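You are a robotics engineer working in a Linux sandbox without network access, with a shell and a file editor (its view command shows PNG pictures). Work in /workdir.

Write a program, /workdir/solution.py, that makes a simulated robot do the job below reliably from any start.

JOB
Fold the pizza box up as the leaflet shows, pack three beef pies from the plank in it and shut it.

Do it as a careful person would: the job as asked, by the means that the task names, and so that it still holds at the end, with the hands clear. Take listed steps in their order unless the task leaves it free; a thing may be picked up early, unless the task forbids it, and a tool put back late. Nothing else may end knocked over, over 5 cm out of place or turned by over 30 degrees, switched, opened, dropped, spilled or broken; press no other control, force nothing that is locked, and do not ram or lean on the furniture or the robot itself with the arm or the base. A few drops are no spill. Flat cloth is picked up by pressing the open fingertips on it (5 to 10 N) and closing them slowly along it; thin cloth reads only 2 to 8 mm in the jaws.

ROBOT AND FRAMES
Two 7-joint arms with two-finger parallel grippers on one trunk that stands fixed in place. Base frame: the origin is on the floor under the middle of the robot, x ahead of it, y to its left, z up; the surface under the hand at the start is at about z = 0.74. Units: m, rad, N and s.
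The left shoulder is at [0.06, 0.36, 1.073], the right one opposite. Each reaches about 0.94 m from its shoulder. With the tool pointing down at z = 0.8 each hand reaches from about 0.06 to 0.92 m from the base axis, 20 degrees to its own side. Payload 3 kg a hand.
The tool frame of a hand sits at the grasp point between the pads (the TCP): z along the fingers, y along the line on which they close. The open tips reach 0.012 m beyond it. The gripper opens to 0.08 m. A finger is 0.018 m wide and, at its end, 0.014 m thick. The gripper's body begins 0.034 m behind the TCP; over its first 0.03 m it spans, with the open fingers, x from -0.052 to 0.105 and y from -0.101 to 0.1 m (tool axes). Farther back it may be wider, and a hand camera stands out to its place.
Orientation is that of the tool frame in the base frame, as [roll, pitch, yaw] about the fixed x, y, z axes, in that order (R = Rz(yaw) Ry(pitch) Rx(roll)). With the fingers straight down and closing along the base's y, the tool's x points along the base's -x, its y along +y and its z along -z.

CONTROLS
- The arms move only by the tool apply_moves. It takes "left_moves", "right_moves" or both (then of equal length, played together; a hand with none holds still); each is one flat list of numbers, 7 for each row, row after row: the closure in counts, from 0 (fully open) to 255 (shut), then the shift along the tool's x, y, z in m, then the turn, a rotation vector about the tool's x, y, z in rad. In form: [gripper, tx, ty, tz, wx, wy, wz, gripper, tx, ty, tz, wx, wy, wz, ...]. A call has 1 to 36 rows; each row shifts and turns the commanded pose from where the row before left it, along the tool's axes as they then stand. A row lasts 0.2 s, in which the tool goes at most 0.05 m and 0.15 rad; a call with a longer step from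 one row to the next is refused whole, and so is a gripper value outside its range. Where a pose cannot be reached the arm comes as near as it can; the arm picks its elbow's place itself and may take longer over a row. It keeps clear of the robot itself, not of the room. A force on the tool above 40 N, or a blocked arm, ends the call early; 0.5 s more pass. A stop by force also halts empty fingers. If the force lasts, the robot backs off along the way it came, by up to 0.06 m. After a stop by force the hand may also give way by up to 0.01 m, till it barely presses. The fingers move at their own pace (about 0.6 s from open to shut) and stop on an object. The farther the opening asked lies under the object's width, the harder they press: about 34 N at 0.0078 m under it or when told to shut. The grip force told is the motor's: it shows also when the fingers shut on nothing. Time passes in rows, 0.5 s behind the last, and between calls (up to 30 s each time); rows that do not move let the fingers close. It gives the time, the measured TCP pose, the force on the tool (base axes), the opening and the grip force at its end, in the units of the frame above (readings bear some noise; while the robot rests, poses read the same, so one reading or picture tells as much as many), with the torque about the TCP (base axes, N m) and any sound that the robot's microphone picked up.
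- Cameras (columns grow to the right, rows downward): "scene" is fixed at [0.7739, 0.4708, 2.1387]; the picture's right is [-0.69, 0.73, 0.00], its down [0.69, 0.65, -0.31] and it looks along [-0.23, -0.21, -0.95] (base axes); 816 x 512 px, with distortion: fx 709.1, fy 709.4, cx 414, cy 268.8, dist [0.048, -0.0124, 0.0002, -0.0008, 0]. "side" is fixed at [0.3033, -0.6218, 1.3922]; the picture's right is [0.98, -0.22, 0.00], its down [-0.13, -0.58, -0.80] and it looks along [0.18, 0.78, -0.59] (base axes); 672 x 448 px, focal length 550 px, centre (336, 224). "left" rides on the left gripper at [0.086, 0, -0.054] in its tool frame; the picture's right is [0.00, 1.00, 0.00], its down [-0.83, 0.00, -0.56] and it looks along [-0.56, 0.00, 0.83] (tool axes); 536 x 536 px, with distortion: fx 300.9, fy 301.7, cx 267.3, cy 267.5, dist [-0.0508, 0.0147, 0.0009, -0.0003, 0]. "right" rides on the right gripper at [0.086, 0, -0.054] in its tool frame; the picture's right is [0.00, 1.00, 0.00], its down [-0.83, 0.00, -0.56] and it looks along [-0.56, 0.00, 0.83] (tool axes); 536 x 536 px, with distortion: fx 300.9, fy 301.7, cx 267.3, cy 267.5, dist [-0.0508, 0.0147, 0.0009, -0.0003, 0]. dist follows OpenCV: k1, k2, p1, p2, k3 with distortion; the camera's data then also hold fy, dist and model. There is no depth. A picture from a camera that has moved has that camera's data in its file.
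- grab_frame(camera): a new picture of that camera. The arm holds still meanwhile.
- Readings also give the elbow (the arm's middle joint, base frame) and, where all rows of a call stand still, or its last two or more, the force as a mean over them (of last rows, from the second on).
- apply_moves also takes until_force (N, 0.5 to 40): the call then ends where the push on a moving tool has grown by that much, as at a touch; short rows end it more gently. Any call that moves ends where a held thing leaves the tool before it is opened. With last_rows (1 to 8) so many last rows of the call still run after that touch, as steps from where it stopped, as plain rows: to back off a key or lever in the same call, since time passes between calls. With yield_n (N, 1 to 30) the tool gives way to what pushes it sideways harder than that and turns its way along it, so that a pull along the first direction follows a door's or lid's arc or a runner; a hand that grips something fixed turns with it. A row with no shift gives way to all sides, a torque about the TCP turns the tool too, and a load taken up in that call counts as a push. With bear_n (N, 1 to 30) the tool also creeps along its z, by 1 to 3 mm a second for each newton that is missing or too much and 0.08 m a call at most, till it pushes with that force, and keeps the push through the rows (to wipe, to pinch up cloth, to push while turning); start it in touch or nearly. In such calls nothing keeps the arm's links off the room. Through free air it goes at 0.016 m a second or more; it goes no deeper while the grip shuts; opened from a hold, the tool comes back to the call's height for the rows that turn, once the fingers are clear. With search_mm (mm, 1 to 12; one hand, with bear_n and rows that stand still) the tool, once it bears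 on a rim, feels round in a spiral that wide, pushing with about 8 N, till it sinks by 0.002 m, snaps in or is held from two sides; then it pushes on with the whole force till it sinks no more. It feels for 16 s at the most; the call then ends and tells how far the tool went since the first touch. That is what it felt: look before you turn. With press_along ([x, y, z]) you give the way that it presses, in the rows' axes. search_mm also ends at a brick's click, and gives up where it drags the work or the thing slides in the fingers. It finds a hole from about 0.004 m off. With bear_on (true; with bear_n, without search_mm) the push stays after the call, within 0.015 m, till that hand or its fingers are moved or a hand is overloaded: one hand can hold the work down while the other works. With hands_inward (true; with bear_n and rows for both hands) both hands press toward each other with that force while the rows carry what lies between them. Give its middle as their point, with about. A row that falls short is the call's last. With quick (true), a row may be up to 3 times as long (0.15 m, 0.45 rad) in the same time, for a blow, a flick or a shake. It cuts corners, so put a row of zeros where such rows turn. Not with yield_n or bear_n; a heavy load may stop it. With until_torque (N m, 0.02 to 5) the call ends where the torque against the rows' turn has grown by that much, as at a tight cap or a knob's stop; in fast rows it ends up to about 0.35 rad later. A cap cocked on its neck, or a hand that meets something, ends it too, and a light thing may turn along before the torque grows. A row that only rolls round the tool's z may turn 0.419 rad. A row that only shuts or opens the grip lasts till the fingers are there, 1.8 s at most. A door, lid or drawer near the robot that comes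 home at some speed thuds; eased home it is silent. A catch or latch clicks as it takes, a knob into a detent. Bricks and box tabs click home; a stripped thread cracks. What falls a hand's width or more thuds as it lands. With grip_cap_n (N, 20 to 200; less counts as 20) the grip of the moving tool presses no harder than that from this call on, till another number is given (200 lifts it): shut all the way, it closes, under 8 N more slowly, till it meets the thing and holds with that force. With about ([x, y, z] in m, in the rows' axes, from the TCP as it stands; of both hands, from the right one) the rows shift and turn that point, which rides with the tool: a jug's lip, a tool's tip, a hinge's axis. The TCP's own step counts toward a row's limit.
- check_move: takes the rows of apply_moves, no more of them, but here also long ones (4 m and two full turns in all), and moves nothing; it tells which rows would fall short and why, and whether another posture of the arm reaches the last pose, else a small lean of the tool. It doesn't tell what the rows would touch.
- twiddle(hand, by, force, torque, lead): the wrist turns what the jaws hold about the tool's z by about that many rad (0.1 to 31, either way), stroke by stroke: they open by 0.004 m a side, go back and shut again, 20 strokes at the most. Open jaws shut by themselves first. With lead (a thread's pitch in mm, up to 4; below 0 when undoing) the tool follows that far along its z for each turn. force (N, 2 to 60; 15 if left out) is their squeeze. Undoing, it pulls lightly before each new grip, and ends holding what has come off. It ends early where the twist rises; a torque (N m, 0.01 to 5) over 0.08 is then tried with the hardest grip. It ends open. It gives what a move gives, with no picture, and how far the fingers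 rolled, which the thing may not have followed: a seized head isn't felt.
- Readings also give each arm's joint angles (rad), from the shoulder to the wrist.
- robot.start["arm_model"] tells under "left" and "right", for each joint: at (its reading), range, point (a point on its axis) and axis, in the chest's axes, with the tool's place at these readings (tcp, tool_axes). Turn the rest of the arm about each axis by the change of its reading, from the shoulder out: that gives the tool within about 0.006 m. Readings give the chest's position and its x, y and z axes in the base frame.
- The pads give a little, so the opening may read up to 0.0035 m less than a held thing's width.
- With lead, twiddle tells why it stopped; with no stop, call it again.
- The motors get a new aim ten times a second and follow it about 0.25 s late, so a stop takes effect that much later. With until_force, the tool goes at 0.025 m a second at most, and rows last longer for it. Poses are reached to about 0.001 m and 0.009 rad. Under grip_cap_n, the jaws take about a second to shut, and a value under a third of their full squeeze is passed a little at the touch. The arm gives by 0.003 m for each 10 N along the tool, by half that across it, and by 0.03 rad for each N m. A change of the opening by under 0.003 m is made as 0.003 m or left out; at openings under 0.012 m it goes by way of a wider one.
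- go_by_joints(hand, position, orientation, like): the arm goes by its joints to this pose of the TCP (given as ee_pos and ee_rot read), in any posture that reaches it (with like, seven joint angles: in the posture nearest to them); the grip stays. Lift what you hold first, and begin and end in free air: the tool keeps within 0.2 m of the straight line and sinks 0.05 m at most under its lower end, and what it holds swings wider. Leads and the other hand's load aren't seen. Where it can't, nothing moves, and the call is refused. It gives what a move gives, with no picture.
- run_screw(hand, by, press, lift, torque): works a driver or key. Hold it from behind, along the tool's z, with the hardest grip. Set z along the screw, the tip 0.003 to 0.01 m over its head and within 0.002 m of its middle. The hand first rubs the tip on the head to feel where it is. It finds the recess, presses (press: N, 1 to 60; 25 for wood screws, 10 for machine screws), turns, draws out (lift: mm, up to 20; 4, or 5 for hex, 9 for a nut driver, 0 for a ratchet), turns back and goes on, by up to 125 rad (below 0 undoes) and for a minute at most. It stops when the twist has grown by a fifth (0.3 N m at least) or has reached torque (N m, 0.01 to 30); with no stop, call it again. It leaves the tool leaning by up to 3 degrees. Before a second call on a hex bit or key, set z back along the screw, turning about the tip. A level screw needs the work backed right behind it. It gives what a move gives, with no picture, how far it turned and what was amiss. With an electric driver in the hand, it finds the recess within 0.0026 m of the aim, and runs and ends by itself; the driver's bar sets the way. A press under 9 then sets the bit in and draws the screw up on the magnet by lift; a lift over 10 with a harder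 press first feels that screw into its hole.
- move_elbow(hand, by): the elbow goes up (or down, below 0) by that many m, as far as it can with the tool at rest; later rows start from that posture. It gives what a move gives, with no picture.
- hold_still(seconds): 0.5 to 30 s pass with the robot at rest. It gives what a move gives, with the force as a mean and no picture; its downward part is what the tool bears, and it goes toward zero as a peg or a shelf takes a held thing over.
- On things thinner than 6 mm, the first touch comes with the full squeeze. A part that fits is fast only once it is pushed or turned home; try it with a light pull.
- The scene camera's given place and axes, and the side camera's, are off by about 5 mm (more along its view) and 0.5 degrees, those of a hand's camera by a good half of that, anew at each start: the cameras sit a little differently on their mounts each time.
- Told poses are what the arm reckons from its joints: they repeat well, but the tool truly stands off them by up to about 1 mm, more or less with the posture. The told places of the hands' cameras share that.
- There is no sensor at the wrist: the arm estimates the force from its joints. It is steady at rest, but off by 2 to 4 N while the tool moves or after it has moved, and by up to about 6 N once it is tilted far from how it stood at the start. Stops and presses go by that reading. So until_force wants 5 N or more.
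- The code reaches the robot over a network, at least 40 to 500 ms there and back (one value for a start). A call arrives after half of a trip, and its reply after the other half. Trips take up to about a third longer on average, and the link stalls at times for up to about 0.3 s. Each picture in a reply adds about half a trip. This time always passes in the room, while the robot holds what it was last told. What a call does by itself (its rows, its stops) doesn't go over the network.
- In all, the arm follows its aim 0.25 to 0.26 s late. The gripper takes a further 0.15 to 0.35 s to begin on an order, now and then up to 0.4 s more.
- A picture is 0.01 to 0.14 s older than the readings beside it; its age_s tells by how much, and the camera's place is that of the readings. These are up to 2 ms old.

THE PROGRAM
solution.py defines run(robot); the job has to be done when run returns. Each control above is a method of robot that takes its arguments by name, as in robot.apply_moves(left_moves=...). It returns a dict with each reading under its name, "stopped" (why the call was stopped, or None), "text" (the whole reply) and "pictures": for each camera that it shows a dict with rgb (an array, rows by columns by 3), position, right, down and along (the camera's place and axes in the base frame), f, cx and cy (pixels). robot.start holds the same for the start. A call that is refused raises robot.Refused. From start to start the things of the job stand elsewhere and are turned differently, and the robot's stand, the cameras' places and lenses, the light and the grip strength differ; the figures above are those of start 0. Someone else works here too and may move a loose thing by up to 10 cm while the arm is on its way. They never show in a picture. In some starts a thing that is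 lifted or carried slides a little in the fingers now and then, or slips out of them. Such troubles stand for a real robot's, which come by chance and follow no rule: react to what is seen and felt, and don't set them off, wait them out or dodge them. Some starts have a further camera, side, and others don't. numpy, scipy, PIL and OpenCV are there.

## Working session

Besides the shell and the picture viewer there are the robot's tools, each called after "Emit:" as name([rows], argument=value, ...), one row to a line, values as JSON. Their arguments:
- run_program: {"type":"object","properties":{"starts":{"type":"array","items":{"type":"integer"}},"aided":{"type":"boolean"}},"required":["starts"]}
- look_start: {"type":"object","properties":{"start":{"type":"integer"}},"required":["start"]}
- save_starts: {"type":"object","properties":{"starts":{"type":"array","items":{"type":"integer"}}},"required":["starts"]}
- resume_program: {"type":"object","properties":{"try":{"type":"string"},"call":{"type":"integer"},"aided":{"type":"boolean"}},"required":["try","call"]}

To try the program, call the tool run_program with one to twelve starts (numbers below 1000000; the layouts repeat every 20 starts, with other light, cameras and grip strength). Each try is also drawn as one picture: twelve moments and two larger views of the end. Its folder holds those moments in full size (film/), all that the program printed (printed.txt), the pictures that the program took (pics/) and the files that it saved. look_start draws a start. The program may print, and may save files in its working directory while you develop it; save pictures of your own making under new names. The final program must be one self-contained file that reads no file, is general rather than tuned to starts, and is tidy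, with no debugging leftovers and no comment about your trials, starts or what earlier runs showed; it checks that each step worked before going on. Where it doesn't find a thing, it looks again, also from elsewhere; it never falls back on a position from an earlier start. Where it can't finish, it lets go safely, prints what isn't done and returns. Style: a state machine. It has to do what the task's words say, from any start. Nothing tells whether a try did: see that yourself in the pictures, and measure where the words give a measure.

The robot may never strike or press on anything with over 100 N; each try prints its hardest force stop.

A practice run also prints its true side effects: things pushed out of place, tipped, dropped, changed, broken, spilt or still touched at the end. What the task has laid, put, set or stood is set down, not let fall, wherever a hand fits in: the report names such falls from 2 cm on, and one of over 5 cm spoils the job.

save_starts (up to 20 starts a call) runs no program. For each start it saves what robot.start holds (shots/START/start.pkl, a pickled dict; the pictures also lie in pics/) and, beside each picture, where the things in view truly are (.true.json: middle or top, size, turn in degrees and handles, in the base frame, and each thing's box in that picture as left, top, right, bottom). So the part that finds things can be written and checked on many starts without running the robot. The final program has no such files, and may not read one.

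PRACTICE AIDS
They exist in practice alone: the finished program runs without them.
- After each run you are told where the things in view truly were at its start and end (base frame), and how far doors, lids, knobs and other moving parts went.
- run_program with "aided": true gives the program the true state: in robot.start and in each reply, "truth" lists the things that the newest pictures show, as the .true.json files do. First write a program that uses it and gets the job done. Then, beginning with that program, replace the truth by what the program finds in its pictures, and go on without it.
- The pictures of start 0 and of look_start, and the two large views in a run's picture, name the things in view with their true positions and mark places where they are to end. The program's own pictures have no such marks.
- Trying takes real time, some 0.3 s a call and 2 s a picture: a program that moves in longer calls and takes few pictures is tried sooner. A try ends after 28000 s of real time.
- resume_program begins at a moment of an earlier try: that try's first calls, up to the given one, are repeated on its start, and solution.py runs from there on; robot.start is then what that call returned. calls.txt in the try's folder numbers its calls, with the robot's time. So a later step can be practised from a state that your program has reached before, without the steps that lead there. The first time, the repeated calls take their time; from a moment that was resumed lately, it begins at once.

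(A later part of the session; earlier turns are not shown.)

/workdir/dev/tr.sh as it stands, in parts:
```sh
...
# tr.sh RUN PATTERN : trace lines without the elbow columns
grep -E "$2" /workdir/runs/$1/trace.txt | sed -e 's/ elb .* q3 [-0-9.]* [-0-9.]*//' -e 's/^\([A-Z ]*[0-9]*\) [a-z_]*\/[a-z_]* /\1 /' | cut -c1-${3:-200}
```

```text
start 52: the program ran to its end; ended at 768 s after 361 calls; force stops 1, the hardest at 45 N; side effects: none; picture: runs/133_start52/film.png
truly, at the start (base frame, m): pizza box middle [0.437, 0.041, 0.741], turned 169.0 degrees; beef pie middle [0.448, 0.416, 0.766], turned -71.0 degrees; pizza box inside top [0.437, 0.039, 0.743], turned 169.0 degrees; beef pie middle [0.361, 0.462, 0.766], turned -31.0 degrees; beef pie middle [0.544, 0.393, 0.766], turned -111.0 degrees; pizza box left side middle [0.551, 0.019, 0.741], turned to 0.0 degrees (shut 90.0, open 0.0); plank middle [0.45, 0.422, 0.746], turned 69.0 degrees; pizza box back wall middle [0.415, -0.078, 0.741], turned to -0.0 degrees (shut 90.0, open 0.0); pizza box left back ear middle [0.528, -0.099, 0.741], turned to 0.0 degrees (shut 90.0, open 0.0); pizza box front wall middle [0.46, 0.16, 0.741], turned to -0.0 degrees (shut 90.0, open 0.0); pizza box left front ear middle [0.573, 0.14, 0.741], turned to -0.0 degrees (shut 90.0, open 0.0); pizza box wall top middle [0.465, 0.187, 0.741], turned to -0.0 degrees (shut 90.0, open 0.0); pizza box right side middle [0.323, 0.063, 0.741], turned to 0.0 degrees (shut 90.0, open 0.0); pizza box inner wall middle [0.47, 0.213, 0.741], turned to 0.0 degrees (shut 90.0, open 0.0); pizza box right back ear middle [0.301, -0.055, 0.741], turned to 0.0 degrees (shut 90.0, open 0.0); box leaflet middle [0.767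, 0.022, 0.873], turned -92.0 degrees
truly, at the end (base frame, m): pizza box middle [0.43, -0.019, 0.741], turned 175.0 degrees; pizza box inside top [0.429, -0.021, 0.743], turned 175.0 degrees; pizza box wall top middle [0.438, 0.074, 0.79], turned to 76.8 degrees (shut 90.0, open 0.0); pizza box lid middle [0.429, -0.024, 0.79], turned to 89.8 degrees (shut 90.0, open 0.0); pizza box lid flap middle [0.437, 0.064, 0.771], turned to 100.0 degrees (shut 90.0, open 0.0); pizza box inner wall middle [0.438, 0.07, 0.767], turned to 102.2 degrees (shut 90.0, open 0.0); pizza box front wall middle [0.438, 0.077, 0.766], turned to 89.6 degrees (shut 90.0, open 0.0); pizza box left front ear middle [0.5, 0.069, 0.766], turned to 89.6 degrees (shut 90.0, open 0.0); pizza box right front ear middle [0.376, 0.08, 0.766], turned to 89.6 degrees (shut 90.0, open 0.0); pizza box left lid wing middle [0.517, -0.028, 0.771], turned to 87.6 degrees (shut 90.0, open 0.0); pizza box right lid wing middle [0.342, -0.013, 0.771], turned to 87.6 degrees (shut 90.0, open 0.0); pizza box back wall middle [0.421, -0.115, 0.766], turned to 90.0 degrees (shut 90.0, open 0.0); pizza box left side middle [0.521, -0.027, 0.766], turned to 89.1 degrees (shut 90.0, open 0.0); pizza box right side middle [0.338, -0.011, 0.766], turned to 89.1 degrees (shut 90.0, open 0.0); pizza box right back ear middle [0.357, -0.106, 0.766], turned to 89.6 degrees (shut 90.0, open 0.0); pizza box left back ear middle [0.486, -0.117, 0.766], turned to 90.8 degrees (shut 90.0, open 0.0)
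truly, parts that move: pizza box left side turns from 90 (shut) to 0 (open) degrees: 0 at the start, 0 to 139.5 on the way, 89.1 at the end; pizza box back wall turns from 90 (shut) to 0 (open) degrees: -0 at the start, -0.6 to 90.2 on the way, 90 at the end; pizza box left back ear turns from 90 (shut) to 0 (open) degrees: 0 at the start, -7.5 to 157.1 on the way, 90.8 at the end; pizza box front wall turns from 90 (shut) to 0 (open) degrees: -0 at the start, -0.8 to 90.7 on the way, 89.6 at the end; pizza box left front ear turns from 90 (shut) to 0 (open) degrees: -0 at the start, -7.2 to 157.9 on the way, 89.6 at the end; pizza box wall top turns from 90 (shut) to 0 (open) degrees: -0 at the start, -0.2 to 85.6 on the way, 76.8 at the end; pizza box right side turns from 90 (shut) to 0 (open) degrees: 0 at the start, 0 to 134.3 on the way, 89.1 at the end; pizza box inner wall turns from 90 (shut) to 0 (open) degrees: 0 at the start, 0 to 108.4 on the way, 102.2 at the end
While shutting the lid: stopped in row 25 (right hand): the force on the tool passed its limit at 45 N (the readings are from after the stop); the commanded pose is now the measured one
The box is folded, packed and shut.

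start 75: the program ran to its end; ended at 793 s after 378 calls; force stops 1, the hardest at 40 N; side effects: none; picture: runs/133_start75/film.png
truly, at the start (base frame, m): pizza box middle [0.387, 0.09, 0.741], turned -175.0 degrees; beef pie middle [0.513, 0.53, 0.766], turned -144.0 degrees; pizza box inside top [0.387, 0.088, 0.743], turned -175.0 degrees; beef pie middle [0.377, 0.388, 0.766], turned 136.0 degrees; beef pie middle [0.436, 0.467, 0.766], turned 176.0 degrees; plank middle [0.441, 0.463, 0.746], turned -44.0 degrees; box leaflet middle [0.692, -0.086, 0.873], turned -95.0 degrees; pizza box left back ear middle [0.513, -0.019, 0.741], turned to 0.0 degrees (shut 90.0, open 0.0); pizza box left side middle [0.503, 0.101, 0.741], turned to 0.0 degrees (shut 90.0, open 0.0); pizza box inner wall middle [0.371, 0.264, 0.741], turned to 0.0 degrees (shut 90.0, open 0.0); pizza box left lid wing middle [0.515, -0.139, 0.741], turned to 0.0 degrees (shut 90.0, open 0.0); pizza box back wall middle [0.398, -0.03, 0.741], turned to -0.0 degrees (shut 90.0, open 0.0); pizza box wall top middle [0.374, 0.238, 0.741], turned to -0.0 degrees (shut 90.0, open 0.0); pizza box left front ear middle [0.491, 0.223, 0.741], turned to -0.0 degrees (shut 90.0, open 0.0); pizza box front wall middle [0.376, 0.21, 0.741], turned to -0.0 degrees (shut 90.0, open 0.0); pizza box lid middle [0.409, -0.145, 0.741], turned to 0.0 degrees (shut 90.0, open 0.0)
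truly, at the end (base frame, m): pizza box middle [0.417, 0.012, 0.741], turned -177.0 degrees; beef pie middle [0.37, 0.043, 0.757], turned 86.0 degrees; pizza box inside top [0.417, 0.01, 0.743], turned -177.0 degrees; beef pie middle [0.458, 0.047, 0.757], turned 88.0 degrees; beef pie middle [0.417, -0.015, 0.757], turned 131.0 degrees; pizza box wall top middle [0.412, 0.105, 0.79], turned to 80.7 degrees (shut 90.0, open 0.0); pizza box lid middle [0.417, 0.007, 0.79], turned to 89.7 degrees (shut 90.0, open 0.0); pizza box lid flap middle [0.413, 0.095, 0.77], turned to 100.4 degrees (shut 90.0, open 0.0); pizza box inner wall middle [0.412, 0.102, 0.767], turned to 98.3 degrees (shut 90.0, open 0.0); pizza box front wall middle [0.412, 0.109, 0.766], turned to 89.5 degrees (shut 90.0, open 0.0); pizza box left front ear middle [0.475, 0.108, 0.766], turned to 89.6 degrees (shut 90.0, open 0.0); pizza box right front ear middle [0.35, 0.102, 0.766], turned to 89.6 degrees (shut 90.0, open 0.0); pizza box left lid wing middle [0.505, 0.015, 0.771], turned to 87.6 degrees (shut 90.0, open 0.0); pizza box right lid wing middle [0.329, 0.006, 0.771], turned to 87.6 degrees (shut 90.0, open 0.0); pizza box back wall middle [0.422, -0.084, 0.766], turned to 90.3 degrees (shut 90.0, open 0.0); pizza box left side middle [0.509, 0.016, 0.766], turned to 89.1 degrees (shut 90.0, open 0.0)
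truly, parts that move: pizza box left back ear turns from 90 (shut) to 0 (open) degrees: 0 at the start, -3.3 to 157 on the way, 90.3 at the end; pizza box left side turns from 90 (shut) to 0 (open) degrees: 0 at the start, 0 to 136.7 on the way, 89.1 at the end; pizza box inner wall turns from 90 (shut) to 0 (open) degrees: 0 at the start, 0 to 109.9 on the way, 98.3 at the end; pizza box left lid wing turns from 90 (shut) to 0 (open) degrees: 0 at the start, 0 to 93 on the way, 87.6 at the end; pizza box back wall turns from 90 (shut) to 0 (open) degrees: -0 at the start, -2.5 to 90.3 on the way, 90.3 at the end; pizza box wall top turns from 90 (shut) to 0 (open) degrees: -0 at the start, -0.2 to 95.5 on the way, 80.7 at the end; pizza box left front ear turns from 90 (shut) to 0 (open) degrees: -0 at the start, -3.2 to 156.9 on the way, 89.6 at the end; pizza box front wall turns from 90 (shut) to 0 (open) degrees: -0 at the start, -0.2 to 90.6 on the way, 89.5 at the end
While folding the flap: stopped in row 5 (right hand): the force on the tool passed its limit at 40 N (the readings are from after the stop); the commanded pose is now the measured one
While packing the pies: the pie is not between the fingers
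The box is folded, packed and shut.

start 90: the program ran to its end; ended at 783 s after 383 calls; force stops 0; side effects: none; picture: runs/133_start90/film.png
truly, at the start (base frame, m): pizza box middle [0.606, 0.196, 0.741], turned 171.0 degrees; beef pie middle [0.68, 0.505, 0.766], turned -94.0 degrees; pizza box inside top [0.606, 0.194, 0.743], turned 171.0 degrees; beef pie middle [0.581, 0.499, 0.766], turned -54.0 degrees; beef pie middle [0.484, 0.517, 0.766], turned -14.0 degrees; pizza box back wall middle [0.588, 0.077, 0.741], turned to -0.0 degrees (shut 90.0, open 0.0); pizza box right back ear middle [0.474, 0.095, 0.741], turned to 0.0 degrees (shut 90.0, open 0.0); pizza box lid middle [0.57, -0.037, 0.741], turned to 0.0 degrees (shut 90.0, open 0.0); pizza box right side middle [0.492, 0.214, 0.741], turned to 0.0 degrees (shut 90.0, open 0.0); pizza box left back ear middle [0.702, 0.06, 0.741], turned to 0.0 degrees (shut 90.0, open 0.0); plank middle [0.581, 0.505, 0.746], turned 86.0 degrees; pizza box right lid wing middle [0.465, -0.024, 0.741], turned to 0.0 degrees (shut 90.0, open 0.0); pizza box left side middle [0.72, 0.178, 0.741], turned to 0.0 degrees (shut 90.0, open 0.0); pizza box left lid wing middle [0.674, -0.057, 0.741], turned to 0.0 degrees (shut 90.0, open 0.0); pizza box right front ear middle [0.511, 0.335, 0.741], turned to -0.0 degrees (shut 90.0, open 0.0); pizza box front wall middle [0.625, 0.315, 0.741], turned to -0.0 degrees (shut 90.0, open 0.0)
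truly, at the end (base frame, m): pizza box middle [0.503, 0.021, 0.741], turned -178.0 degrees; beef pie middle [0.461, 0.054, 0.757], turned 177.0 degrees; pizza box inside top [0.503, 0.019, 0.743], turned -178.0 degrees; beef pie middle [0.545, 0.057, 0.757], turned -163.0 degrees; beef pie middle [0.503, -0.006, 0.757], turned -103.0 degrees; pizza box wall top middle [0.5, 0.114, 0.79], turned to 80.6 degrees (shut 90.0, open 0.0); pizza box lid middle [0.503, 0.016, 0.79], turned to 89.6 degrees (shut 90.0, open 0.0); pizza box lid flap middle [0.5, 0.104, 0.771], turned to 100.2 degrees (shut 90.0, open 0.0); pizza box inner wall middle [0.5, 0.111, 0.767], turned to 98.5 degrees (shut 90.0, open 0.0); pizza box front wall middle [0.5, 0.118, 0.766], turned to 89.5 degrees (shut 90.0, open 0.0); pizza box left front ear middle [0.563, 0.116, 0.766], turned to 89.6 degrees (shut 90.0, open 0.0); pizza box right front ear middle [0.438, 0.112, 0.766], turned to 89.6 degrees (shut 90.0, open 0.0); pizza box left lid wing middle [0.591, 0.022, 0.771], turned to 87.6 degrees (shut 90.0, open 0.0); pizza box right lid wing middle [0.415, 0.017, 0.771], turned to 87.6 degrees (shut 90.0, open 0.0); pizza box back wall middle [0.506, -0.075, 0.766], turned to 90.3 degrees (shut 90.0, open 0.0); pizza box left side middle [0.595, 0.024, 0.766], turned to 89.1 degrees (shut 90.0, open 0.0)
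truly, parts that move: pizza box back wall turns from 90 (shut) to 0 (open) degrees: -0 at the start, -2.6 to 90.5 on the way, 90.3 at the end; pizza box right back ear turns from 90 (shut) to 0 (open) degrees: 0 at the start, -2.4 to 157.6 on the way, 90.7 at the end; pizza box lid turns from 90 (shut) to 0 (open) degrees: 0 at the start, -1.9 to 89.6 on the way, 89.6 at the end; pizza box right side turns from 90 (shut) to 0 (open) degrees: 0 at the start, 0 to 136.1 on the way, 89.1 at the end; pizza box left back ear turns from 90 (shut) to 0 (open) degrees: 0 at the start, -4.6 to 157.6 on the way, 90.2 at the end; pizza box right lid wing turns from 90 (shut) to 0 (open) degrees: 0 at the start, -0.1 to 102.7 on the way, 87.6 at the end; pizza box left side turns from 90 (shut) to 0 (open) degrees: 0 at the start, 0 to 137.5 on the way, 89.1 at the end; pizza box left lid wing turns from 90 (shut) to 0 (open) degrees: 0 at the start, 0 to 100.6 on the way, 87.6 at the end
The box is folded, packed and shut.

start 91: the program ran to its end; ended at 856 s after 397 calls; force stops 0; side effects: none; picture: runs/133_start91/film.png
truly, at the start (base frame, m): pizza box middle [0.67, 0.063, 0.741], turned 142.0 degrees; beef pie middle [0.676, 0.449, 0.766], turned -50.0 degrees; pizza box inside top [0.669, 0.061, 0.743], turned 142.0 degrees; beef pie middle [0.578, 0.462, 0.766], turned -10.0 degrees; beef pie middle [0.774, 0.46, 0.766], turned -90.0 degrees; pizza box back wall middle [0.597, -0.033, 0.741], turned to -0.0 degrees (shut 90.0, open 0.0); pizza box right back ear middle [0.506, 0.038, 0.741], turned to 0.0 degrees (shut 90.0, open 0.0); pizza box lid middle [0.526, -0.124, 0.741], turned to 0.0 degrees (shut 90.0, open 0.0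); pizza box right lid wing middle [0.44, -0.062, 0.741], turned to 0.0 degrees (shut 90.0, open 0.0); pizza box right side middle [0.579, 0.133, 0.741], turned to 0.0 degrees (shut 90.0, open 0.0); pizza box left back ear middle [0.688, -0.103, 0.741], turned to 0.0 degrees (shut 90.0, open 0.0); pizza box left lid wing middle [0.608, -0.191, 0.741], turned to 0.0 degrees (shut 90.0, open 0.0); pizza box left side middle [0.762, -0.008, 0.741], turned to 0.0 degrees (shut 90.0, open 0.0); pizza box lid flap middle [0.458, -0.212, 0.741], turned to 0.0 degrees (shut 90.0, open 0.0); pizza box front wall middle [0.744, 0.158, 0.741], turned to -0.0 degrees (shut 90.0, open 0.0); pizza box right front ear middle [0.654, 0.23, 0.741], turned to -0.0 degrees (shut 90.0, open 0.0)
truly, at the end (base frame, m): pizza box middle [0.551, 0.027, 0.741], turned 180.0 degrees; beef pie middle [0.509, 0.061, 0.757], turned -140.0 degrees; pizza box inside top [0.551, 0.026, 0.743], turned 180.0 degrees; beef pie middle [0.552, 0.001, 0.757], turned -101.0 degrees; pizza box wall top middle [0.551, 0.121, 0.79], turned to 80.1 degrees (shut 90.0, open 0.0); pizza box lid middle [0.551, 0.023, 0.789], turned to 89.8 degrees (shut 90.0, open 0.0); pizza box lid flap middle [0.551, 0.111, 0.77], turned to 99.5 degrees (shut 90.0, open 0.0); pizza box inner wall middle [0.551, 0.117, 0.767], turned to 98.9 degrees (shut 90.0, open 0.0); pizza box front wall middle [0.551, 0.124, 0.766], turned to 89.5 degrees (shut 90.0, open 0.0); pizza box right front ear middle [0.489, 0.121, 0.766], turned to 89.6 degrees (shut 90.0, open 0.0); pizza box left front ear middle [0.614, 0.12, 0.766], turned to 89.6 degrees (shut 90.0, open 0.0); pizza box right lid wing middle [0.463, 0.026, 0.771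], turned to 87.6 degrees (shut 90.0, open 0.0); pizza box left lid wing middle [0.639, 0.025, 0.771], turned to 87.6 degrees (shut 90.0, open 0.0); pizza box right side middle [0.459, 0.028, 0.766], turned to 89.1 degrees (shut 90.0, open 0.0); pizza box left side middle [0.643, 0.027, 0.766], turned to 89.1 degrees (shut 90.0, open 0.0); pizza box back wall middle [0.551, -0.069, 0.766], turned to 90.3 degrees (shut 90.0, open 0.0)
truly, parts that move: pizza box back wall turns from 90 (shut) to 0 (open) degrees: -0 at the start, -2.6 to 90.3 on the way, 90.3 at the end; pizza box right back ear turns from 90 (shut) to 0 (open) degrees: 0 at the start, -1.6 to 158.5 on the way, 91.2 at the end; pizza box lid turns from 90 (shut) to 0 (open) degrees: 0 at the start, -2 to 89.8 on the way, 89.8 at the end; pizza box right lid wing turns from 90 (shut) to 0 (open) degrees: 0 at the start, 0 to 92.7 on the way, 87.6 at the end; pizza box right side turns from 90 (shut) to 0 (open) degrees: 0 at the start, 0 to 135.5 on the way, 89.1 at the end; pizza box left back ear turns from 90 (shut) to 0 (open) degrees: 0 at the start, -5.7 to 157 on the way, 89.8 at the end; pizza box left lid wing turns from 90 (shut) to 0 (open) degrees: 0 at the start, 0 to 102.9 on the way, 87.6 at the end; pizza box left side turns from 90 (shut) to 0 (open) degrees: 0 at the start, 0 to 138.3 on the way, 89.1 at the end
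While shutting the lid: out of reach
The box is folded, packed and shut.

start 63: the program ran to its end; ended at 789 s after 360 calls; force stops 0; side effects: none; picture: runs/133_start63/film.png
truly, at the start (base frame, m): pizza box middle [0.437, 0.067, 0.741], turned -173.0 degrees; beef pie middle [0.401, 0.397, 0.766], turned -26.0 degrees; pizza box inside top [0.437, 0.066, 0.743], turned -173.0 degrees; beef pie middle [0.492, 0.359, 0.766], turned -66.0 degrees; beef pie middle [0.59, 0.344, 0.766], turned -106.0 degrees; pizza box left side middle [0.552, 0.082, 0.741], turned to 0.0 degrees (shut 90.0, open 0.0); pizza box back wall middle [0.453, -0.052, 0.741], turned to -0.0 degrees (shut 90.0, open 0.0); pizza box front wall middle [0.421, 0.187, 0.741], turned to -0.0 degrees (shut 90.0, open 0.0); pizza box left back ear middle [0.567, -0.037, 0.741], turned to 0.0 degrees (shut 90.0, open 0.0); pizza box left front ear middle [0.536, 0.204, 0.741], turned to -0.0 degrees (shut 90.0, open 0.0); pizza box wall top middle [0.418, 0.214, 0.741], turned to -0.0 degrees (shut 90.0, open 0.0); pizza box right side middle [0.322, 0.052, 0.741], turned to 0.0 degrees (shut 90.0, open 0.0); pizza box inner wall middle [0.414, 0.241, 0.741], turned to 0.0 degrees (shut 90.0, open 0.0); plank middle [0.493, 0.365, 0.746], turned 74.0 degrees; pizza box right back ear middle [0.338, -0.067, 0.741], turned to 0.0 degrees (shut 90.0, open 0.0); pizza box right front ear middle [0.306, 0.174, 0.741], turned to -0.0 degrees (shut 90.0, open 0.0)
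truly, at the end (base frame, m): pizza box middle [0.426, 0.016, 0.741], turned -180.0 degrees; beef pie middle [0.385, 0.048, 0.757], turned -106.0 degrees; pizza box inside top [0.426, 0.015, 0.743], turned -180.0 degrees; beef pie middle [0.469, 0.05, 0.757], turned -90.0 degrees; beef pie middle [0.426, -0.01, 0.757], turned -83.0 degrees; pizza box wall top middle [0.426, 0.11, 0.79], turned to 80.4 degrees (shut 90.0, open 0.0); pizza box lid middle [0.426, 0.012, 0.79], turned to 89.6 degrees (shut 90.0, open 0.0); pizza box lid flap middle [0.426, 0.1, 0.771], turned to 99.6 degrees (shut 90.0, open 0.0); pizza box inner wall middle [0.426, 0.106, 0.767], turned to 98.6 degrees (shut 90.0, open 0.0); pizza box front wall middle [0.426, 0.113, 0.766], turned to 89.5 degrees (shut 90.0, open 0.0); pizza box right front ear middle [0.363, 0.109, 0.766], turned to 89.6 degrees (shut 90.0, open 0.0); pizza box left front ear middle [0.489, 0.11, 0.766], turned to 89.6 degrees (shut 90.0, open 0.0); pizza box right lid wing middle [0.339, 0.014, 0.771], turned to 87.6 degrees (shut 90.0, open 0.0); pizza box left lid wing middle [0.514, 0.015, 0.771], turned to 87.6 degrees (shut 90.0, open 0.0); pizza box back wall middle [0.427, -0.08, 0.766], turned to 90.3 degrees (shut 90.0, open 0.0); pizza box right side middle [0.335, 0.016, 0.766], turned to 89.1 degrees (shut 90.0, open 0.0)
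truly, parts that move: pizza box left side turns from 90 (shut) to 0 (open) degrees: 0 at the start, 0 to 137.6 on the way, 89.1 at the end; pizza box back wall turns from 90 (shut) to 0 (open) degrees: -0 at the start, -2.5 to 90.3 on the way, 90.3 at the end; pizza box front wall turns from 90 (shut) to 0 (open) degrees: -0 at the start, -0.7 to 90.6 on the way, 89.5 at the end; pizza box left back ear turns from 90 (shut) to 0 (open) degrees: 0 at the start, -4.7 to 156.3 on the way, 89.8 at the end; pizza box left front ear turns from 90 (shut) to 0 (open) degrees: -0 at the start, -4.5 to 156.2 on the way, 89.6 at the end; pizza box wall top turns from 90 (shut) to 0 (open) degrees: -0 at the start, -0.2 to 95 on the way, 80.4 at the end; pizza box right side turns from 90 (shut) to 0 (open) degrees: 0 at the start, 0 to 135.6 on the way, 89.1 at the end; pizza box inner wall turns from 90 (shut) to 0 (open) degrees: 0 at the start, 0 to 108.4 on the way, 98.6 at the end
The box is folded, packed and shut.

start 66: the program ran to its end; ended at 781 s after 371 calls; force stops 0; side effects: none; picture: runs/133_start66/film.png
truly, at the start (base frame, m): pizza box middle [0.437, 0.114, 0.741], turned 174.0 degrees; beef pie middle [0.481, 0.493, 0.766], turned -34.0 degrees; pizza box inside top [0.436, 0.112, 0.743], turned 174.0 degrees; beef pie middle [0.572, 0.532, 0.766], turned -74.0 degrees; beef pie middle [0.384, 0.477, 0.766], turned 6.0 degrees; box leaflet middle [0.83, 0.05, 0.873], turned -76.0 degrees; pizza box left back ear middle [0.539, -0.018, 0.741], turned to 0.0 degrees (shut 90.0, open 0.0); pizza box left side middle [0.552, 0.101, 0.741], turned to 0.0 degrees (shut 90.0, open 0.0); plank middle [0.48, 0.498, 0.746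], turned 106.0 degrees; pizza box left lid wing middle [0.517, -0.136, 0.741], turned to 0.0 degrees (shut 90.0, open 0.0); pizza box back wall middle [0.424, -0.007, 0.741], turned to -0.0 degrees (shut 90.0, open 0.0); pizza box left front ear middle [0.564, 0.223, 0.741], turned to -0.0 degrees (shut 90.0, open 0.0); pizza box lid middle [0.412, -0.121, 0.741], turned to 0.0 degrees (shut 90.0, open 0.0); pizza box inner wall middle [0.455, 0.288, 0.741], turned to 0.0 degrees (shut 90.0, open 0.0); pizza box front wall middle [0.449, 0.234, 0.741], turned to -0.0 degrees (shut 90.0, open 0.0); pizza box right front ear middle [0.335, 0.247, 0.741], turned to -0.0 degrees (shut 90.0, open 0.0)
truly, at the end (base frame, m): pizza box middle [0.438, 0.027, 0.741], turned -180.0 degrees; beef pie middle [0.396, 0.059, 0.757], turned -84.0 degrees; pizza box inside top [0.438, 0.026, 0.743], turned -180.0 degrees; beef pie middle [0.479, 0.06, 0.757], turned -124.0 degrees; beef pie middle [0.438, -0.001, 0.757], turned -164.0 degrees; pizza box wall top middle [0.437, 0.121, 0.79], turned to 79.9 degrees (shut 90.0, open 0.0); pizza box lid middle [0.438, 0.023, 0.789], turned to 89.8 degrees (shut 90.0, open 0.0); pizza box lid flap middle [0.437, 0.111, 0.769], turned to 99.2 degrees (shut 90.0, open 0.0); pizza box inner wall middle [0.437, 0.117, 0.767], turned to 99.1 degrees (shut 90.0, open 0.0); pizza box front wall middle [0.437, 0.124, 0.766], turned to 89.5 degrees (shut 90.0, open 0.0); pizza box right front ear middle [0.375, 0.121, 0.766], turned to 89.6 degrees (shut 90.0, open 0.0); pizza box left front ear middle [0.5, 0.121, 0.766], turned to 89.6 degrees (shut 90.0, open 0.0); pizza box right lid wing middle [0.35, 0.026, 0.77], turned to 87.6 degrees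 (shut 90.0, open 0.0); pizza box left lid wing middle [0.526, 0.026, 0.77], turned to 87.6 degrees (shut 90.0, open 0.0); pizza box right side middle [0.346, 0.027, 0.766], turned to 89.1 degrees (shut 90.0, open 0.0); pizza box left side middle [0.53, 0.028, 0.766], turned to 89.2 degrees (shut 90.0, open 0.0)
truly, parts that move: pizza box left back ear turns from 90 (shut) to 0 (open) degrees: 0 at the start, -10.1 to 157.9 on the way, 90.2 at the end; pizza box left side turns from 90 (shut) to 0 (open) degrees: 0 at the start, 0 to 140.7 on the way, 89.2 at the end; pizza box left lid wing turns from 90 (shut) to 0 (open) degrees: 0 at the start, 0 to 99.7 on the way, 87.6 at the end; pizza box back wall turns from 90 (shut) to 0 (open) degrees: -0 at the start, -2.5 to 90.5 on the way, 90.5 at the end; pizza box left front ear turns from 90 (shut) to 0 (open) degrees: -0 at the start, -9.8 to 157.6 on the way, 89.6 at the end; pizza box lid turns from 90 (shut) to 0 (open) degrees: 0 at the start, -2 to 89.8 on the way, 89.8 at the end; pizza box inner wall turns from 90 (shut) to 0 (open) degrees: 0 at the start, 0 to 109.2 on the way, 99.1 at the end; pizza box front wall turns from 90 (shut) to 0 (open) degrees: -0 at the start, -0.1 to 90.6 on the way, 89.5 at the end
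While packing the pies: the pie is not between the fingers
The box is folded, packed and shut.

start 68: the program ran to its end; ended at 853 s after 358 calls; force stops 0; side effects: none; picture: runs/133_start68/film.png
truly, at the start (base frame, m): pizza box middle [0.439, 0.03, 0.741], turned -164.0 degrees; beef pie middle [0.529, 0.37, 0.766], turned 69.0 degrees; pizza box inside top [0.44, 0.028, 0.743], turned -164.0 degrees; beef pie middle [0.566, 0.278, 0.766], turned 109.0 degrees; beef pie middle [0.472, 0.45, 0.766], turned 29.0 degrees; plank middle [0.524, 0.367, 0.746], turned -151.0 degrees; pizza box inner wall middle [0.391, 0.198, 0.741], turned to 0.0 degrees (shut 90.0, open 0.0); pizza box back wall middle [0.472, -0.086, 0.741], turned to -0.0 degrees (shut 90.0, open 0.0); pizza box wall top middle [0.399, 0.172, 0.741], turned to -0.0 degrees (shut 90.0, open 0.0); pizza box left back ear middle [0.583, -0.054, 0.741], turned to 0.0 degrees (shut 90.0, open 0.0); pizza box left side middle [0.551, 0.061, 0.741], turned to 0.0 degrees (shut 90.0, open 0.0); pizza box left front ear middle [0.517, 0.179, 0.741], turned to -0.0 degrees (shut 90.0, open 0.0); pizza box front wall middle [0.406, 0.146, 0.741], turned to -0.0 degrees (shut 90.0, open 0.0); pizza box right back ear middle [0.361, -0.117, 0.741], turned to 0.0 degrees (shut 90.0, open 0.0); pizza box right side middle [0.328, -0.002, 0.741], turned to 0.0 degrees (shut 90.0, open 0.0); pizza box lid middle [0.504, -0.197, 0.741], turned to 0.0 degrees (shut 90.0, open 0.0)
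truly, at the end (base frame, m): pizza box middle [0.441, 0.001, 0.741], turned -178.0 degrees; beef pie middle [0.396, 0.034, 0.757], turned 129.0 degrees; pizza box inside top [0.441, -0.001, 0.743], turned -178.0 degrees; beef pie middle [0.481, 0.037, 0.757], turned 35.0 degrees; beef pie middle [0.441, -0.025, 0.757], turned -59.0 degrees; pizza box wall top middle [0.437, 0.094, 0.79], turned to 80.4 degrees (shut 90.0, open 0.0); pizza box lid middle [0.441, -0.004, 0.789], turned to 89.5 degrees (shut 90.0, open 0.0); pizza box lid flap middle [0.438, 0.084, 0.77], turned to 99.4 degrees (shut 90.0, open 0.0); pizza box inner wall middle [0.438, 0.091, 0.767], turned to 98.6 degrees (shut 90.0, open 0.0); pizza box front wall middle [0.437, 0.098, 0.766], turned to 89.5 degrees (shut 90.0, open 0.0); pizza box left front ear middle [0.5, 0.096, 0.766], turned to 89.6 degrees (shut 90.0, open 0.0); pizza box right front ear middle [0.375, 0.092, 0.766], turned to 89.6 degrees (shut 90.0, open 0.0); pizza box left lid wing middle [0.528, 0.003, 0.771], turned to 87.6 degrees (shut 90.0, open 0.0); pizza box right lid wing middle [0.353, -0.003, 0.771], turned to 87.6 degrees (shut 90.0, open 0.0); pizza box left side middle [0.532, 0.004, 0.766], turned to 89.1 degrees (shut 90.0, open 0.0); pizza box right side middle [0.349, -0.002, 0.766], turned to 89.1 degrees (shut 90.0, open 0.0)
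truly, parts that move: pizza box inner wall turns from 90 (shut) to 0 (open) degrees: 0 at the start, 0 to 106.8 on the way, 98.6 at the end; pizza box back wall turns from 90 (shut) to 0 (open) degrees: -0 at the start, -2.7 to 90.5 on the way, 90.5 at the end; pizza box wall top turns from 90 (shut) to 0 (open) degrees: -0 at the start, -0.2 to 96.6 on the way, 80.4 at the end; pizza box left back ear turns from 90 (shut) to 0 (open) degrees: 0 at the start, -7 to 158.6 on the way, 91.1 at the end; pizza box left side turns from 90 (shut) to 0 (open) degrees: 0 at the start, 0 to 139.3 on the way, 89.1 at the end; pizza box left front ear turns from 90 (shut) to 0 (open) degrees: -0 at the start, -6.7 to 157.8 on the way, 89.6 at the end; pizza box front wall turns from 90 (shut) to 0 (open) degrees: -0 at the start, -0 to 90.6 on the way, 89.5 at the end; pizza box right back ear turns from 90 (shut) to 0 (open) degrees: 0 at the start, -2 to 156.8 on the way, 90.6 at the end
The box is folded, packed and shut.

start 69: the program ran to its end; ended at 767 s after 366 calls; force stops 0; side effects: none; picture: runs/133_start69/film.png
truly, at the start (base frame, m): pizza box middle [0.415, -0.005, 0.741], turned -172.0 degrees; beef pie middle [0.537, 0.335, 0.766], turned 138.0 degrees; pizza box inside top [0.416, -0.006, 0.743], turned -172.0 degrees; beef pie middle [0.636, 0.337, 0.766], turned 178.0 degrees; beef pie middle [0.441, 0.31, 0.766], turned 98.0 degrees; plank middle [0.538, 0.329, 0.746], turned -82.0 degrees; pizza box back wall middle [0.432, -0.124, 0.741], turned to -0.0 degrees (shut 90.0, open 0.0); pizza box right side middle [0.301, -0.021, 0.741], turned to 0.0 degrees (shut 90.0, open 0.0); pizza box right back ear middle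 [0.318, -0.14, 0.741], turned to 0.0 degrees (shut 90.0, open 0.0); pizza box left side middle [0.53, 0.011, 0.741], turned to 0.0 degrees (shut 90.0, open 0.0); pizza box left back ear middle [0.546, -0.108, 0.741], turned to 0.0 degrees (shut 90.0, open 0.0); pizza box front wall middle [0.399, 0.115, 0.741], turned to -0.0 degrees (shut 90.0, open 0.0); pizza box lid middle [0.448, -0.239, 0.741], turned to 0.0 degrees (shut 90.0, open 0.0); pizza box wall top middle [0.395, 0.142, 0.741], turned to -0.0 degrees (shut 90.0, open 0.0); pizza box right front ear middle [0.284, 0.101, 0.741], turned to -0.0 degrees (shut 90.0, open 0.0); pizza box left front ear middle [0.513, 0.133, 0.741], turned to -0.0 degrees (shut 90.0, open 0.0)
truly, at the end (base frame, m): pizza box middle [0.431, 0.018, 0.741], turned 177.0 degrees; pizza box inside top [0.431, 0.016, 0.743], turned 177.0 degrees; beef pie middle [0.431, -0.01, 0.757], turned 134.0 degrees; pizza box wall top middle [0.436, 0.112, 0.79], turned to 80.8 degrees (shut 90.0, open 0.0); pizza box lid middle [0.431, 0.014, 0.789], turned to 89.7 degrees (shut 90.0, open 0.0); pizza box lid flap middle [0.436, 0.102, 0.77], turned to 99.4 degrees (shut 90.0, open 0.0); pizza box inner wall middle [0.436, 0.108, 0.767], turned to 98.3 degrees (shut 90.0, open 0.0); pizza box front wall middle [0.436, 0.115, 0.766], turned to 89.5 degrees (shut 90.0, open 0.0); pizza box right front ear middle [0.374, 0.115, 0.766], turned to 89.6 degrees (shut 90.0, open 0.0); pizza box left front ear middle [0.499, 0.108, 0.766], turned to 89.6 degrees (shut 90.0, open 0.0); pizza box right lid wing middle [0.343, 0.021, 0.771], turned to 87.6 degrees (shut 90.0, open 0.0); pizza box left lid wing middle [0.519, 0.012, 0.771],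 turned to 87.6 degrees (shut 90.0, open 0.0); pizza box back wall middle [0.426, -0.078, 0.766], turned to 90.4 degrees (shut 90.0, open 0.0); pizza box right side middle [0.339, 0.023, 0.766], turned to 89.1 degrees (shut 90.0, open 0.0); pizza box left side middle [0.523, 0.013, 0.766], turned to 89.1 degrees (shut 90.0, open 0.0); pizza box left back ear middle [0.491, -0.078, 0.766], turned to 90.3 degrees (shut 90.0, open 0.0)
truly, parts that move: pizza box back wall turns from 90 (shut) to 0 (open) degrees: -0 at the start, -2.6 to 90.4 on the way, 90.4 at the end; pizza box right side turns from 90 (shut) to 0 (open) degrees: 0 at the start, 0 to 136.1 on the way, 89.1 at the end; pizza box right back ear turns from 90 (shut) to 0 (open) degrees: 0 at the start, -2.5 to 157.6 on the way, 90.9 at the end; pizza box left side turns from 90 (shut) to 0 (open) degrees: 0 at the start, 0 to 137.6 on the way, 89.1 at the end; pizza box left back ear turns from 90 (shut) to 0 (open) degrees: 0 at the start, -4.6 to 156.1 on the way, 90.3 at the end; pizza box front wall turns from 90 (shut) to 0 (open) degrees: -0 at the start, -0.1 to 90.7 on the way, 89.5 at the end; pizza box lid turns from 90 (shut) to 0 (open) degrees: 0 at the start, -1.9 to 89.7 on the way, 89.7 at the end; pizza box wall top turns from 90 (shut) to 0 (open) degrees: -0 at the start, -0.2 to 96.1 on the way, 80.8 at the end
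The box is folded, packed and shut.

start 58: the program ran to its end; ended at 789 s after 343 calls; force stops 0; side effects: none; picture: runs/133_start58/film.png
truly, at the start (base frame, m): pizza box middle [0.498, 0.061, 0.741], turned 155.0 degrees; beef pie middle [0.461, 0.475, 0.766], turned 77.0 degrees; pizza box inside top [0.498, 0.059, 0.743], turned 155.0 degrees; beef pie middle [0.652, 0.43, 0.766], turned 157.0 degrees; beef pie middle [0.559, 0.464, 0.766], turned 117.0 degrees; pizza box right side middle [0.394, 0.11, 0.741], turned to 0.0 degrees (shut 90.0, open 0.0); plank middle [0.558, 0.458, 0.746], turned -103.0 degrees; pizza box front wall middle [0.55, 0.17, 0.741], turned to -0.0 degrees (shut 90.0, open 0.0); pizza box back wall middle [0.446, -0.049, 0.741], turned to -0.0 degrees (shut 90.0, open 0.0); pizza box left side middle [0.603, 0.011, 0.741], turned to 0.0 degrees (shut 90.0, open 0.0); pizza box wall top middle [0.562, 0.194, 0.741], turned to -0.0 degrees (shut 90.0, open 0.0); pizza box right front ear middle [0.446, 0.221, 0.741], turned to -0.0 degrees (shut 90.0, open 0.0); pizza box right back ear middle [0.342, 0.002, 0.741], turned to 0.0 degrees (shut 90.0, open 0.0); pizza box inner wall middle [0.573, 0.219, 0.741], turned to 0.0 degrees (shut 90.0, open 0.0); pizza box left front ear middle [0.655, 0.122, 0.741], turned to -0.0 degrees (shut 90.0, open 0.0); pizza box left back ear middle [0.551, -0.098, 0.741], turned to 0.0 degrees (shut 90.0, open 0.0)
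truly, at the end (base frame, m): pizza box middle [0.435, 0.025, 0.741], turned -179.0 degrees; beef pie middle [0.394, 0.058, 0.757], turned 70.0 degrees; pizza box inside top [0.435, 0.023, 0.743], turned -179.0 degrees; pizza box wall top middle [0.434, 0.118, 0.79], turned to 80.3 degrees (shut 90.0, open 0.0); pizza box lid middle [0.435, 0.02, 0.789], turned to 89.8 degrees (shut 90.0, open 0.0); pizza box lid flap middle [0.434, 0.108, 0.77], turned to 99.5 degrees (shut 90.0, open 0.0); pizza box inner wall middle [0.434, 0.115, 0.767], turned to 98.7 degrees (shut 90.0, open 0.0); pizza box front wall middle [0.434, 0.122, 0.766], turned to 89.5 degrees (shut 90.0, open 0.0); pizza box left front ear middle [0.497, 0.119, 0.766], turned to 89.6 degrees (shut 90.0, open 0.0); pizza box right front ear middle [0.371, 0.117, 0.766], turned to 89.6 degrees (shut 90.0, open 0.0); pizza box left lid wing middle [0.523, 0.025, 0.77], turned to 87.6 degrees (shut 90.0, open 0.0); pizza box right lid wing middle [0.347, 0.022, 0.77], turned to 87.6 degrees (shut 90.0, open 0.0); pizza box back wall middle [0.437, -0.071, 0.766], turned to 90.4 degrees (shut 90.0, open 0.0); pizza box left side middle [0.527, 0.026, 0.766], turned to 89.1 degrees (shut 90.0, open 0.0); pizza box right side middle [0.343, 0.024, 0.766], turned to 89.1 degrees (shut 90.0, open 0.0); pizza box right back ear middle [0.372, -0.069, 0.766], turned to 91.2 degrees (shut 90.0, open 0.0)
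truly, parts that move: pizza box right side turns from 90 (shut) to 0 (open) degrees: 0 at the start, 0 to 131.3 on the way, 89.1 at the end; pizza box front wall turns from 90 (shut) to 0 (open) degrees: -0 at the start, -0 to 90.6 on the way, 89.5 at the end; pizza box back wall turns from 90 (shut) to 0 (open) degrees: -0 at the start, -0.7 to 90.5 on the way, 90.4 at the end; pizza box left side turns from 90 (shut) to 0 (open) degrees: 0 at the start, 0 to 140.1 on the way, 89.1 at the end; pizza box wall top turns from 90 (shut) to 0 (open) degrees: -0 at the start, -0.2 to 91 on the way, 80.3 at the end; pizza box right front ear turns from 90 (shut) to 0 (open) degrees: -0 at the start, -0 to 155.8 on the way, 89.6 at the end; pizza box right back ear turns from 90 (shut) to 0 (open) degrees: 0 at the start, 0 to 157.8 on the way, 91.2 at the end; pizza box inner wall turns from 90 (shut) to 0 (open) degrees: 0 at the start, 0 to 108.3 on the way, 98.7 at the end
The box is folded, packed and shut.
```

```bash
cd /workdir; for s in 75 66; do echo "== $s"; grep -n -E "pies|hover|carry|/pack|let_go" runs/133_start$s/trace.txt | sed -e 's/ elb .*q3.*//' -e 's/ e\[[^]]*\]//g' | cut -c1-170 | awk '/let_go/&&!d{d=NR} {L[NR]=$0} END{for(i=d-12;i<=d+9;i++)print L[i]}'; done; echo == 52; grep -E "shut_lid|let_go|press_lid" runs/133_start52/trace.txt | sed -e 's/ elb .*q3 [-0-9.]* [-0-9.]*//' | tail -14 | cut -c1-220; tail -7 runs/133_start52/log.txt | cut -c1-150; echo == 91; grep -A1 "STOP.*shut" runs/133_start91/log.txt | cut -c1-250
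```

```text
== 75












132:416 back_out/let_go l[ 2 -181 29] F[2 0 -2] w80.0 g0 r[-0 -378 15] F[-0 -1 -3] w19.6 g0
133:418 rise/let_go l[ 2 -180 150] F[3 0 -1] w80.0 g0
134:420 rise/let_go r[ 1 -377 150] F[-1 0 -1] w19.6 g0
179:swing 564 _swing/hover_over_pie l[-37 386 130] F[4 -1 -0] w80.0 g0
180:566 hover_over_pie/pack l[-36 385 130] F[3 1 -1] w75.9 g0 r[-0 -288 279] F[-2 2 -2] w79.8 g0
181:   pies [377. 389. 766.] [429. 456. 766.] [517. 525. 766.] true [513. 530. 766.] [377. 388. 766.] [436. 467. 766.]
182:swing 568 _swing/hover_over_pie l[-39 412 130] F[3 -0 -1] w75.9 g0
183:570 hover_over_pie/pack l[-39 412 130] F[3 0 -2] w75.9 g0 r[-0 -291 280] F[-1 1 -2] w79.8 g0
184:   pies [378. 390. 766.] [513. 529. 766.] [437. 467. 766.] true [513. 530. 766.] [377. 388. 766.] [436. 467. 766.]
185:572 hover_over_pie/pack l[-40 413 62] F[3 0 -0] w75.9 g0
== 66
194:586 rise/pack l[-42 31 120] F[-1 0 -3] w63.6 g0
199:   pies [397.  11. 766.] [479. 489. 766.] [553. 523. 766.] true [396.   9. 757.] [572. 532. 766.] [481. 493. 766.]
200:swing 601 _swing/hover_over_pie l[47 508 130] F[2 -0 -2] w79.5 g0
201:602 hover_over_pie/pack l[47 508 130] F[1 -1 -2] w75.5 g0 r[ 0 -290 280] F[-0 -0 0] w79.2 g0
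202:   pies [481. 493. 766.] [570. 529. 766.] [397.  11. 766.] true [396.   9. 757.] [572. 532. 766.] [481. 493. 766.]
203:604 hover_over_pie/pack l[48 512 62] F[1 -2 0] w75.5 g0
204:   pies [483. 489. 766.] [570. 529. 766.] [397.  11. 766.] true [396.   9. 757.] [572. 532. 766.] [481. 493. 766.]
206:609 grip/pack l[49 512 30] F[1 -1 -1] w50.7 g0
207:609 grip/pack l[49 512 30] F[1 -1 -1] w50.7 g0
208:613 carry/pack l[49 511 65] F[0 1 -1] w51.0 g0
209:621 grip/pack l[49 511 65] F[0 1 -1] w63.8 g0
210:622 rise/pack l[48 512 121] F[1 1 -4] w63.8 g0
211:624 rise/let_go r[ 0 -289 294] F[0 0 1] w79.2 g0
212:625 rise/let_go l[49 511 150] F[0 1 -4] w63.8 g0
215:   pies [397.  11. 766.] [481. 493. 766.] [570. 529. 766.] true [396.   9. 757.] [572. 532. 766.] [482. 493. 766.]
216:swing 638 _swing/hover_over_pie l[49 512 129] F[2 -1 -0] w79.9 g0
217:640 hover_over_pie/pack l[48 511 130] F[2 1 -2] w75.9 g0 r[ 0 -290 280] F[-0 -1 1] w79.2 g0
218:   pies [483. 493. 766.] [570. 529. 766.] [397.  11. 766.] true [396.   9. 757.] [572. 532. 766.] [482. 493. 766.]
219:641 hover_over_pie/pack l[49 512 62] F[-0 -0 0] w75.9 g0
220:   pies [483. 489. 766.] [570. 529. 766.] [397.  11. 766.] true [396.   9. 757.] [572. 532. 766.] [482. 493. 766.]
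222:647 grip/pack l[50 511 30] F[-1 1 0] w50.5 g2
223:647 grip/pack l[50 511 30] F[-1 1 0] w50.5 g2
== 52
STOP 646 shut_lid/shut l[-98 71 132] e[0 0 0] F[3 1 3] w0.0 g33 r[104 73 149] e[0 0 0] F[-1 -1 2] w0.0 g0 nW=76 lid=42 top=77 nBe=95 inner=102
648 back_out/let_go l[-100 64 142] e[-1.7 1.4 -1.9] F[-4 0 -2] w0.0 g33 r[99 57 151] e[3.2 -1.2 2.7] F[4 -1 6] w0.0 g0 nW=79 nBe=90
650 fall_out/let_go l[-74 149 188] e[1.6 -0.6 1.5] F[2 -1 0] w0.0 g33 r[73 -72 192] e[-2.7 1 -3.8] F[0 -1 -1] w0.0 g0 fW=65 lid=16 back=34
695 line_up/shut_lid l[-150 -209 226] e[-0 -1.6 -0.3] F[0 1 1] w80.1 g0 r[150 -247 226] e[-0.2 0.3 -0.2] F[-2 1 -0] w80.1 g0 
697 shut_lid/shut l[-136 -234 160] e[0.5 1.1 0.1] F[-1 0 2] w0.0 g33 r[128 -231 164] e[0.2 -0.6 0.2] F[-2 -2 -3] w0.0 g32 
700 shut_lid/shut l[-101 -228 166] e[-2.8 -0.6 0.1] F[-9 -0 2] w0.0 g33 r[94 -228 167] e[3 -0.6 1.1] F[7 -2 -2] w0.0 g32 nW=99 fW=104
708 shut_lid/shut l[-101 -142 202] e[-2.7 -0.1 0.2] F[-7 -2 2] w0.0 g34 r[94 -142 203] e[2.3 0 1.2] F[5 -1 -1] w0.0 g32 lid=23 back=54
714 shut_lid/shut l[-100 -69 200] e[-2.1 0.1 1 ] F[-6 0 3] w0.0 g33 r[93 -69 199] e[1.9 0.8 0.5] F[4 -3 -1] w0.0 g32 fW=106 lid=32 back=68
722 shut_lid/shut l[-100 95 72] e[-1.8 0.9 0.6] F[-6 -0 6] w0.0 g33 r[93 94 71] e[1.8 0.5 -0.2] F[3 -1 -3] w0.0 g32 nW=97 fW=101 lid=74
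724 shut_lid/shut l[-130 94 72] e[0.2 0.8 0 ] F[2 1 1] w0.0 g33 r[130 94 70] e[-0 -0.2 -1.4] F[-3 1 -1] w0.0 g32 nW=87 fW=87 lid=72
727 fall_out/shut_lid l[-77 150 160] e[-1 0.3 -0.3] F[0 0 1] w0.0 g34 r[76 -35 159] e[0.2 1.6 -0.8] F[-2 0 -2] w0.0 g32 back=90
748 press_lid/press l[1 60 115] e[0.7 -0.2 0.2] F[1 -0 3] w40.0 g1 
752 press_lid/press l[1 60 64] e[0.9 -0.5 5 ] F[-3 2 15] w39.8 g0 lid=90
759 rise/press_lid l[1 59 149] e[0.7 -0.9 -0.7] F[2 -0 2] w40.0 g0 
  TROUBLE stopped in row 25 (right hand): the force on the tool passed its limit at 45 N (
shut          t=658 box 439 24 -4.8 back=36 lid=12 flap=97 fW=64 nW=48 !TRUE [0.4 0.2 0.2] lid=16
shut          t=669 box 439 25 -4.7 back=33 lid=16
drag          t=691 box 436 -50 0.4 
shut          t=735 box 430 -11 -5.1 back=91 lid=72 flap=99 fW=88 fBe=84 nW=88 nBe=84
shut          t=744 box 430 -11 -5.0 nW=90
press         t=767 box 430 -19 -4.9 back=89 lid=88
== 91
STOP 813 shut_lid/shut l[-132 94 71] e[0 0 0] F[1 0 0] w0.0 g13 r[121 93 68] e[0 0 0] F[1 1 -2] w0.0 g16 elb 2 -9 y258 q3 -0.1 0.3 nW=87 fW=87
     right hand out of reach, approached as far as the arm can: row 5 (row 5: the arm is stretched; short by 0.009 m and 0.0 rad)
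```

```bash
cd /workdir; ls; wc -l src/*.py; cat dev/mk2.sh
```

```text
__pycache__
dev
pics
runs
shots
solution.py
src
start0
summ.py
   80 src/a_head.py
  191 src/b_arms.py
  135 src/c_model.py
  142 src/d_eyes.py
  528 src/e_fold.py
  362 src/f_job.py
  110 src/x_truth.py
 1548 total
#!/bin/bash
# dev build: the program plus logs; "final" builds the program alone
cd /workdir; python - "$1" <<'PY'
import sys
parts = [open('src/%s.py' % n).read().strip('\n') for n in 'a_head b_arms c_model d_eyes e_fold f_job'.split()]
if sys.argv[1] != 'final': parts += [open('src/x_truth.py').read()] + ([open(sys.argv[1]).read()] if sys.argv[1] else [])
open('solution.py', 'w').write('\n\n\n'.join(parts) + '\n')
PY
python -m py_compile solution.py
```

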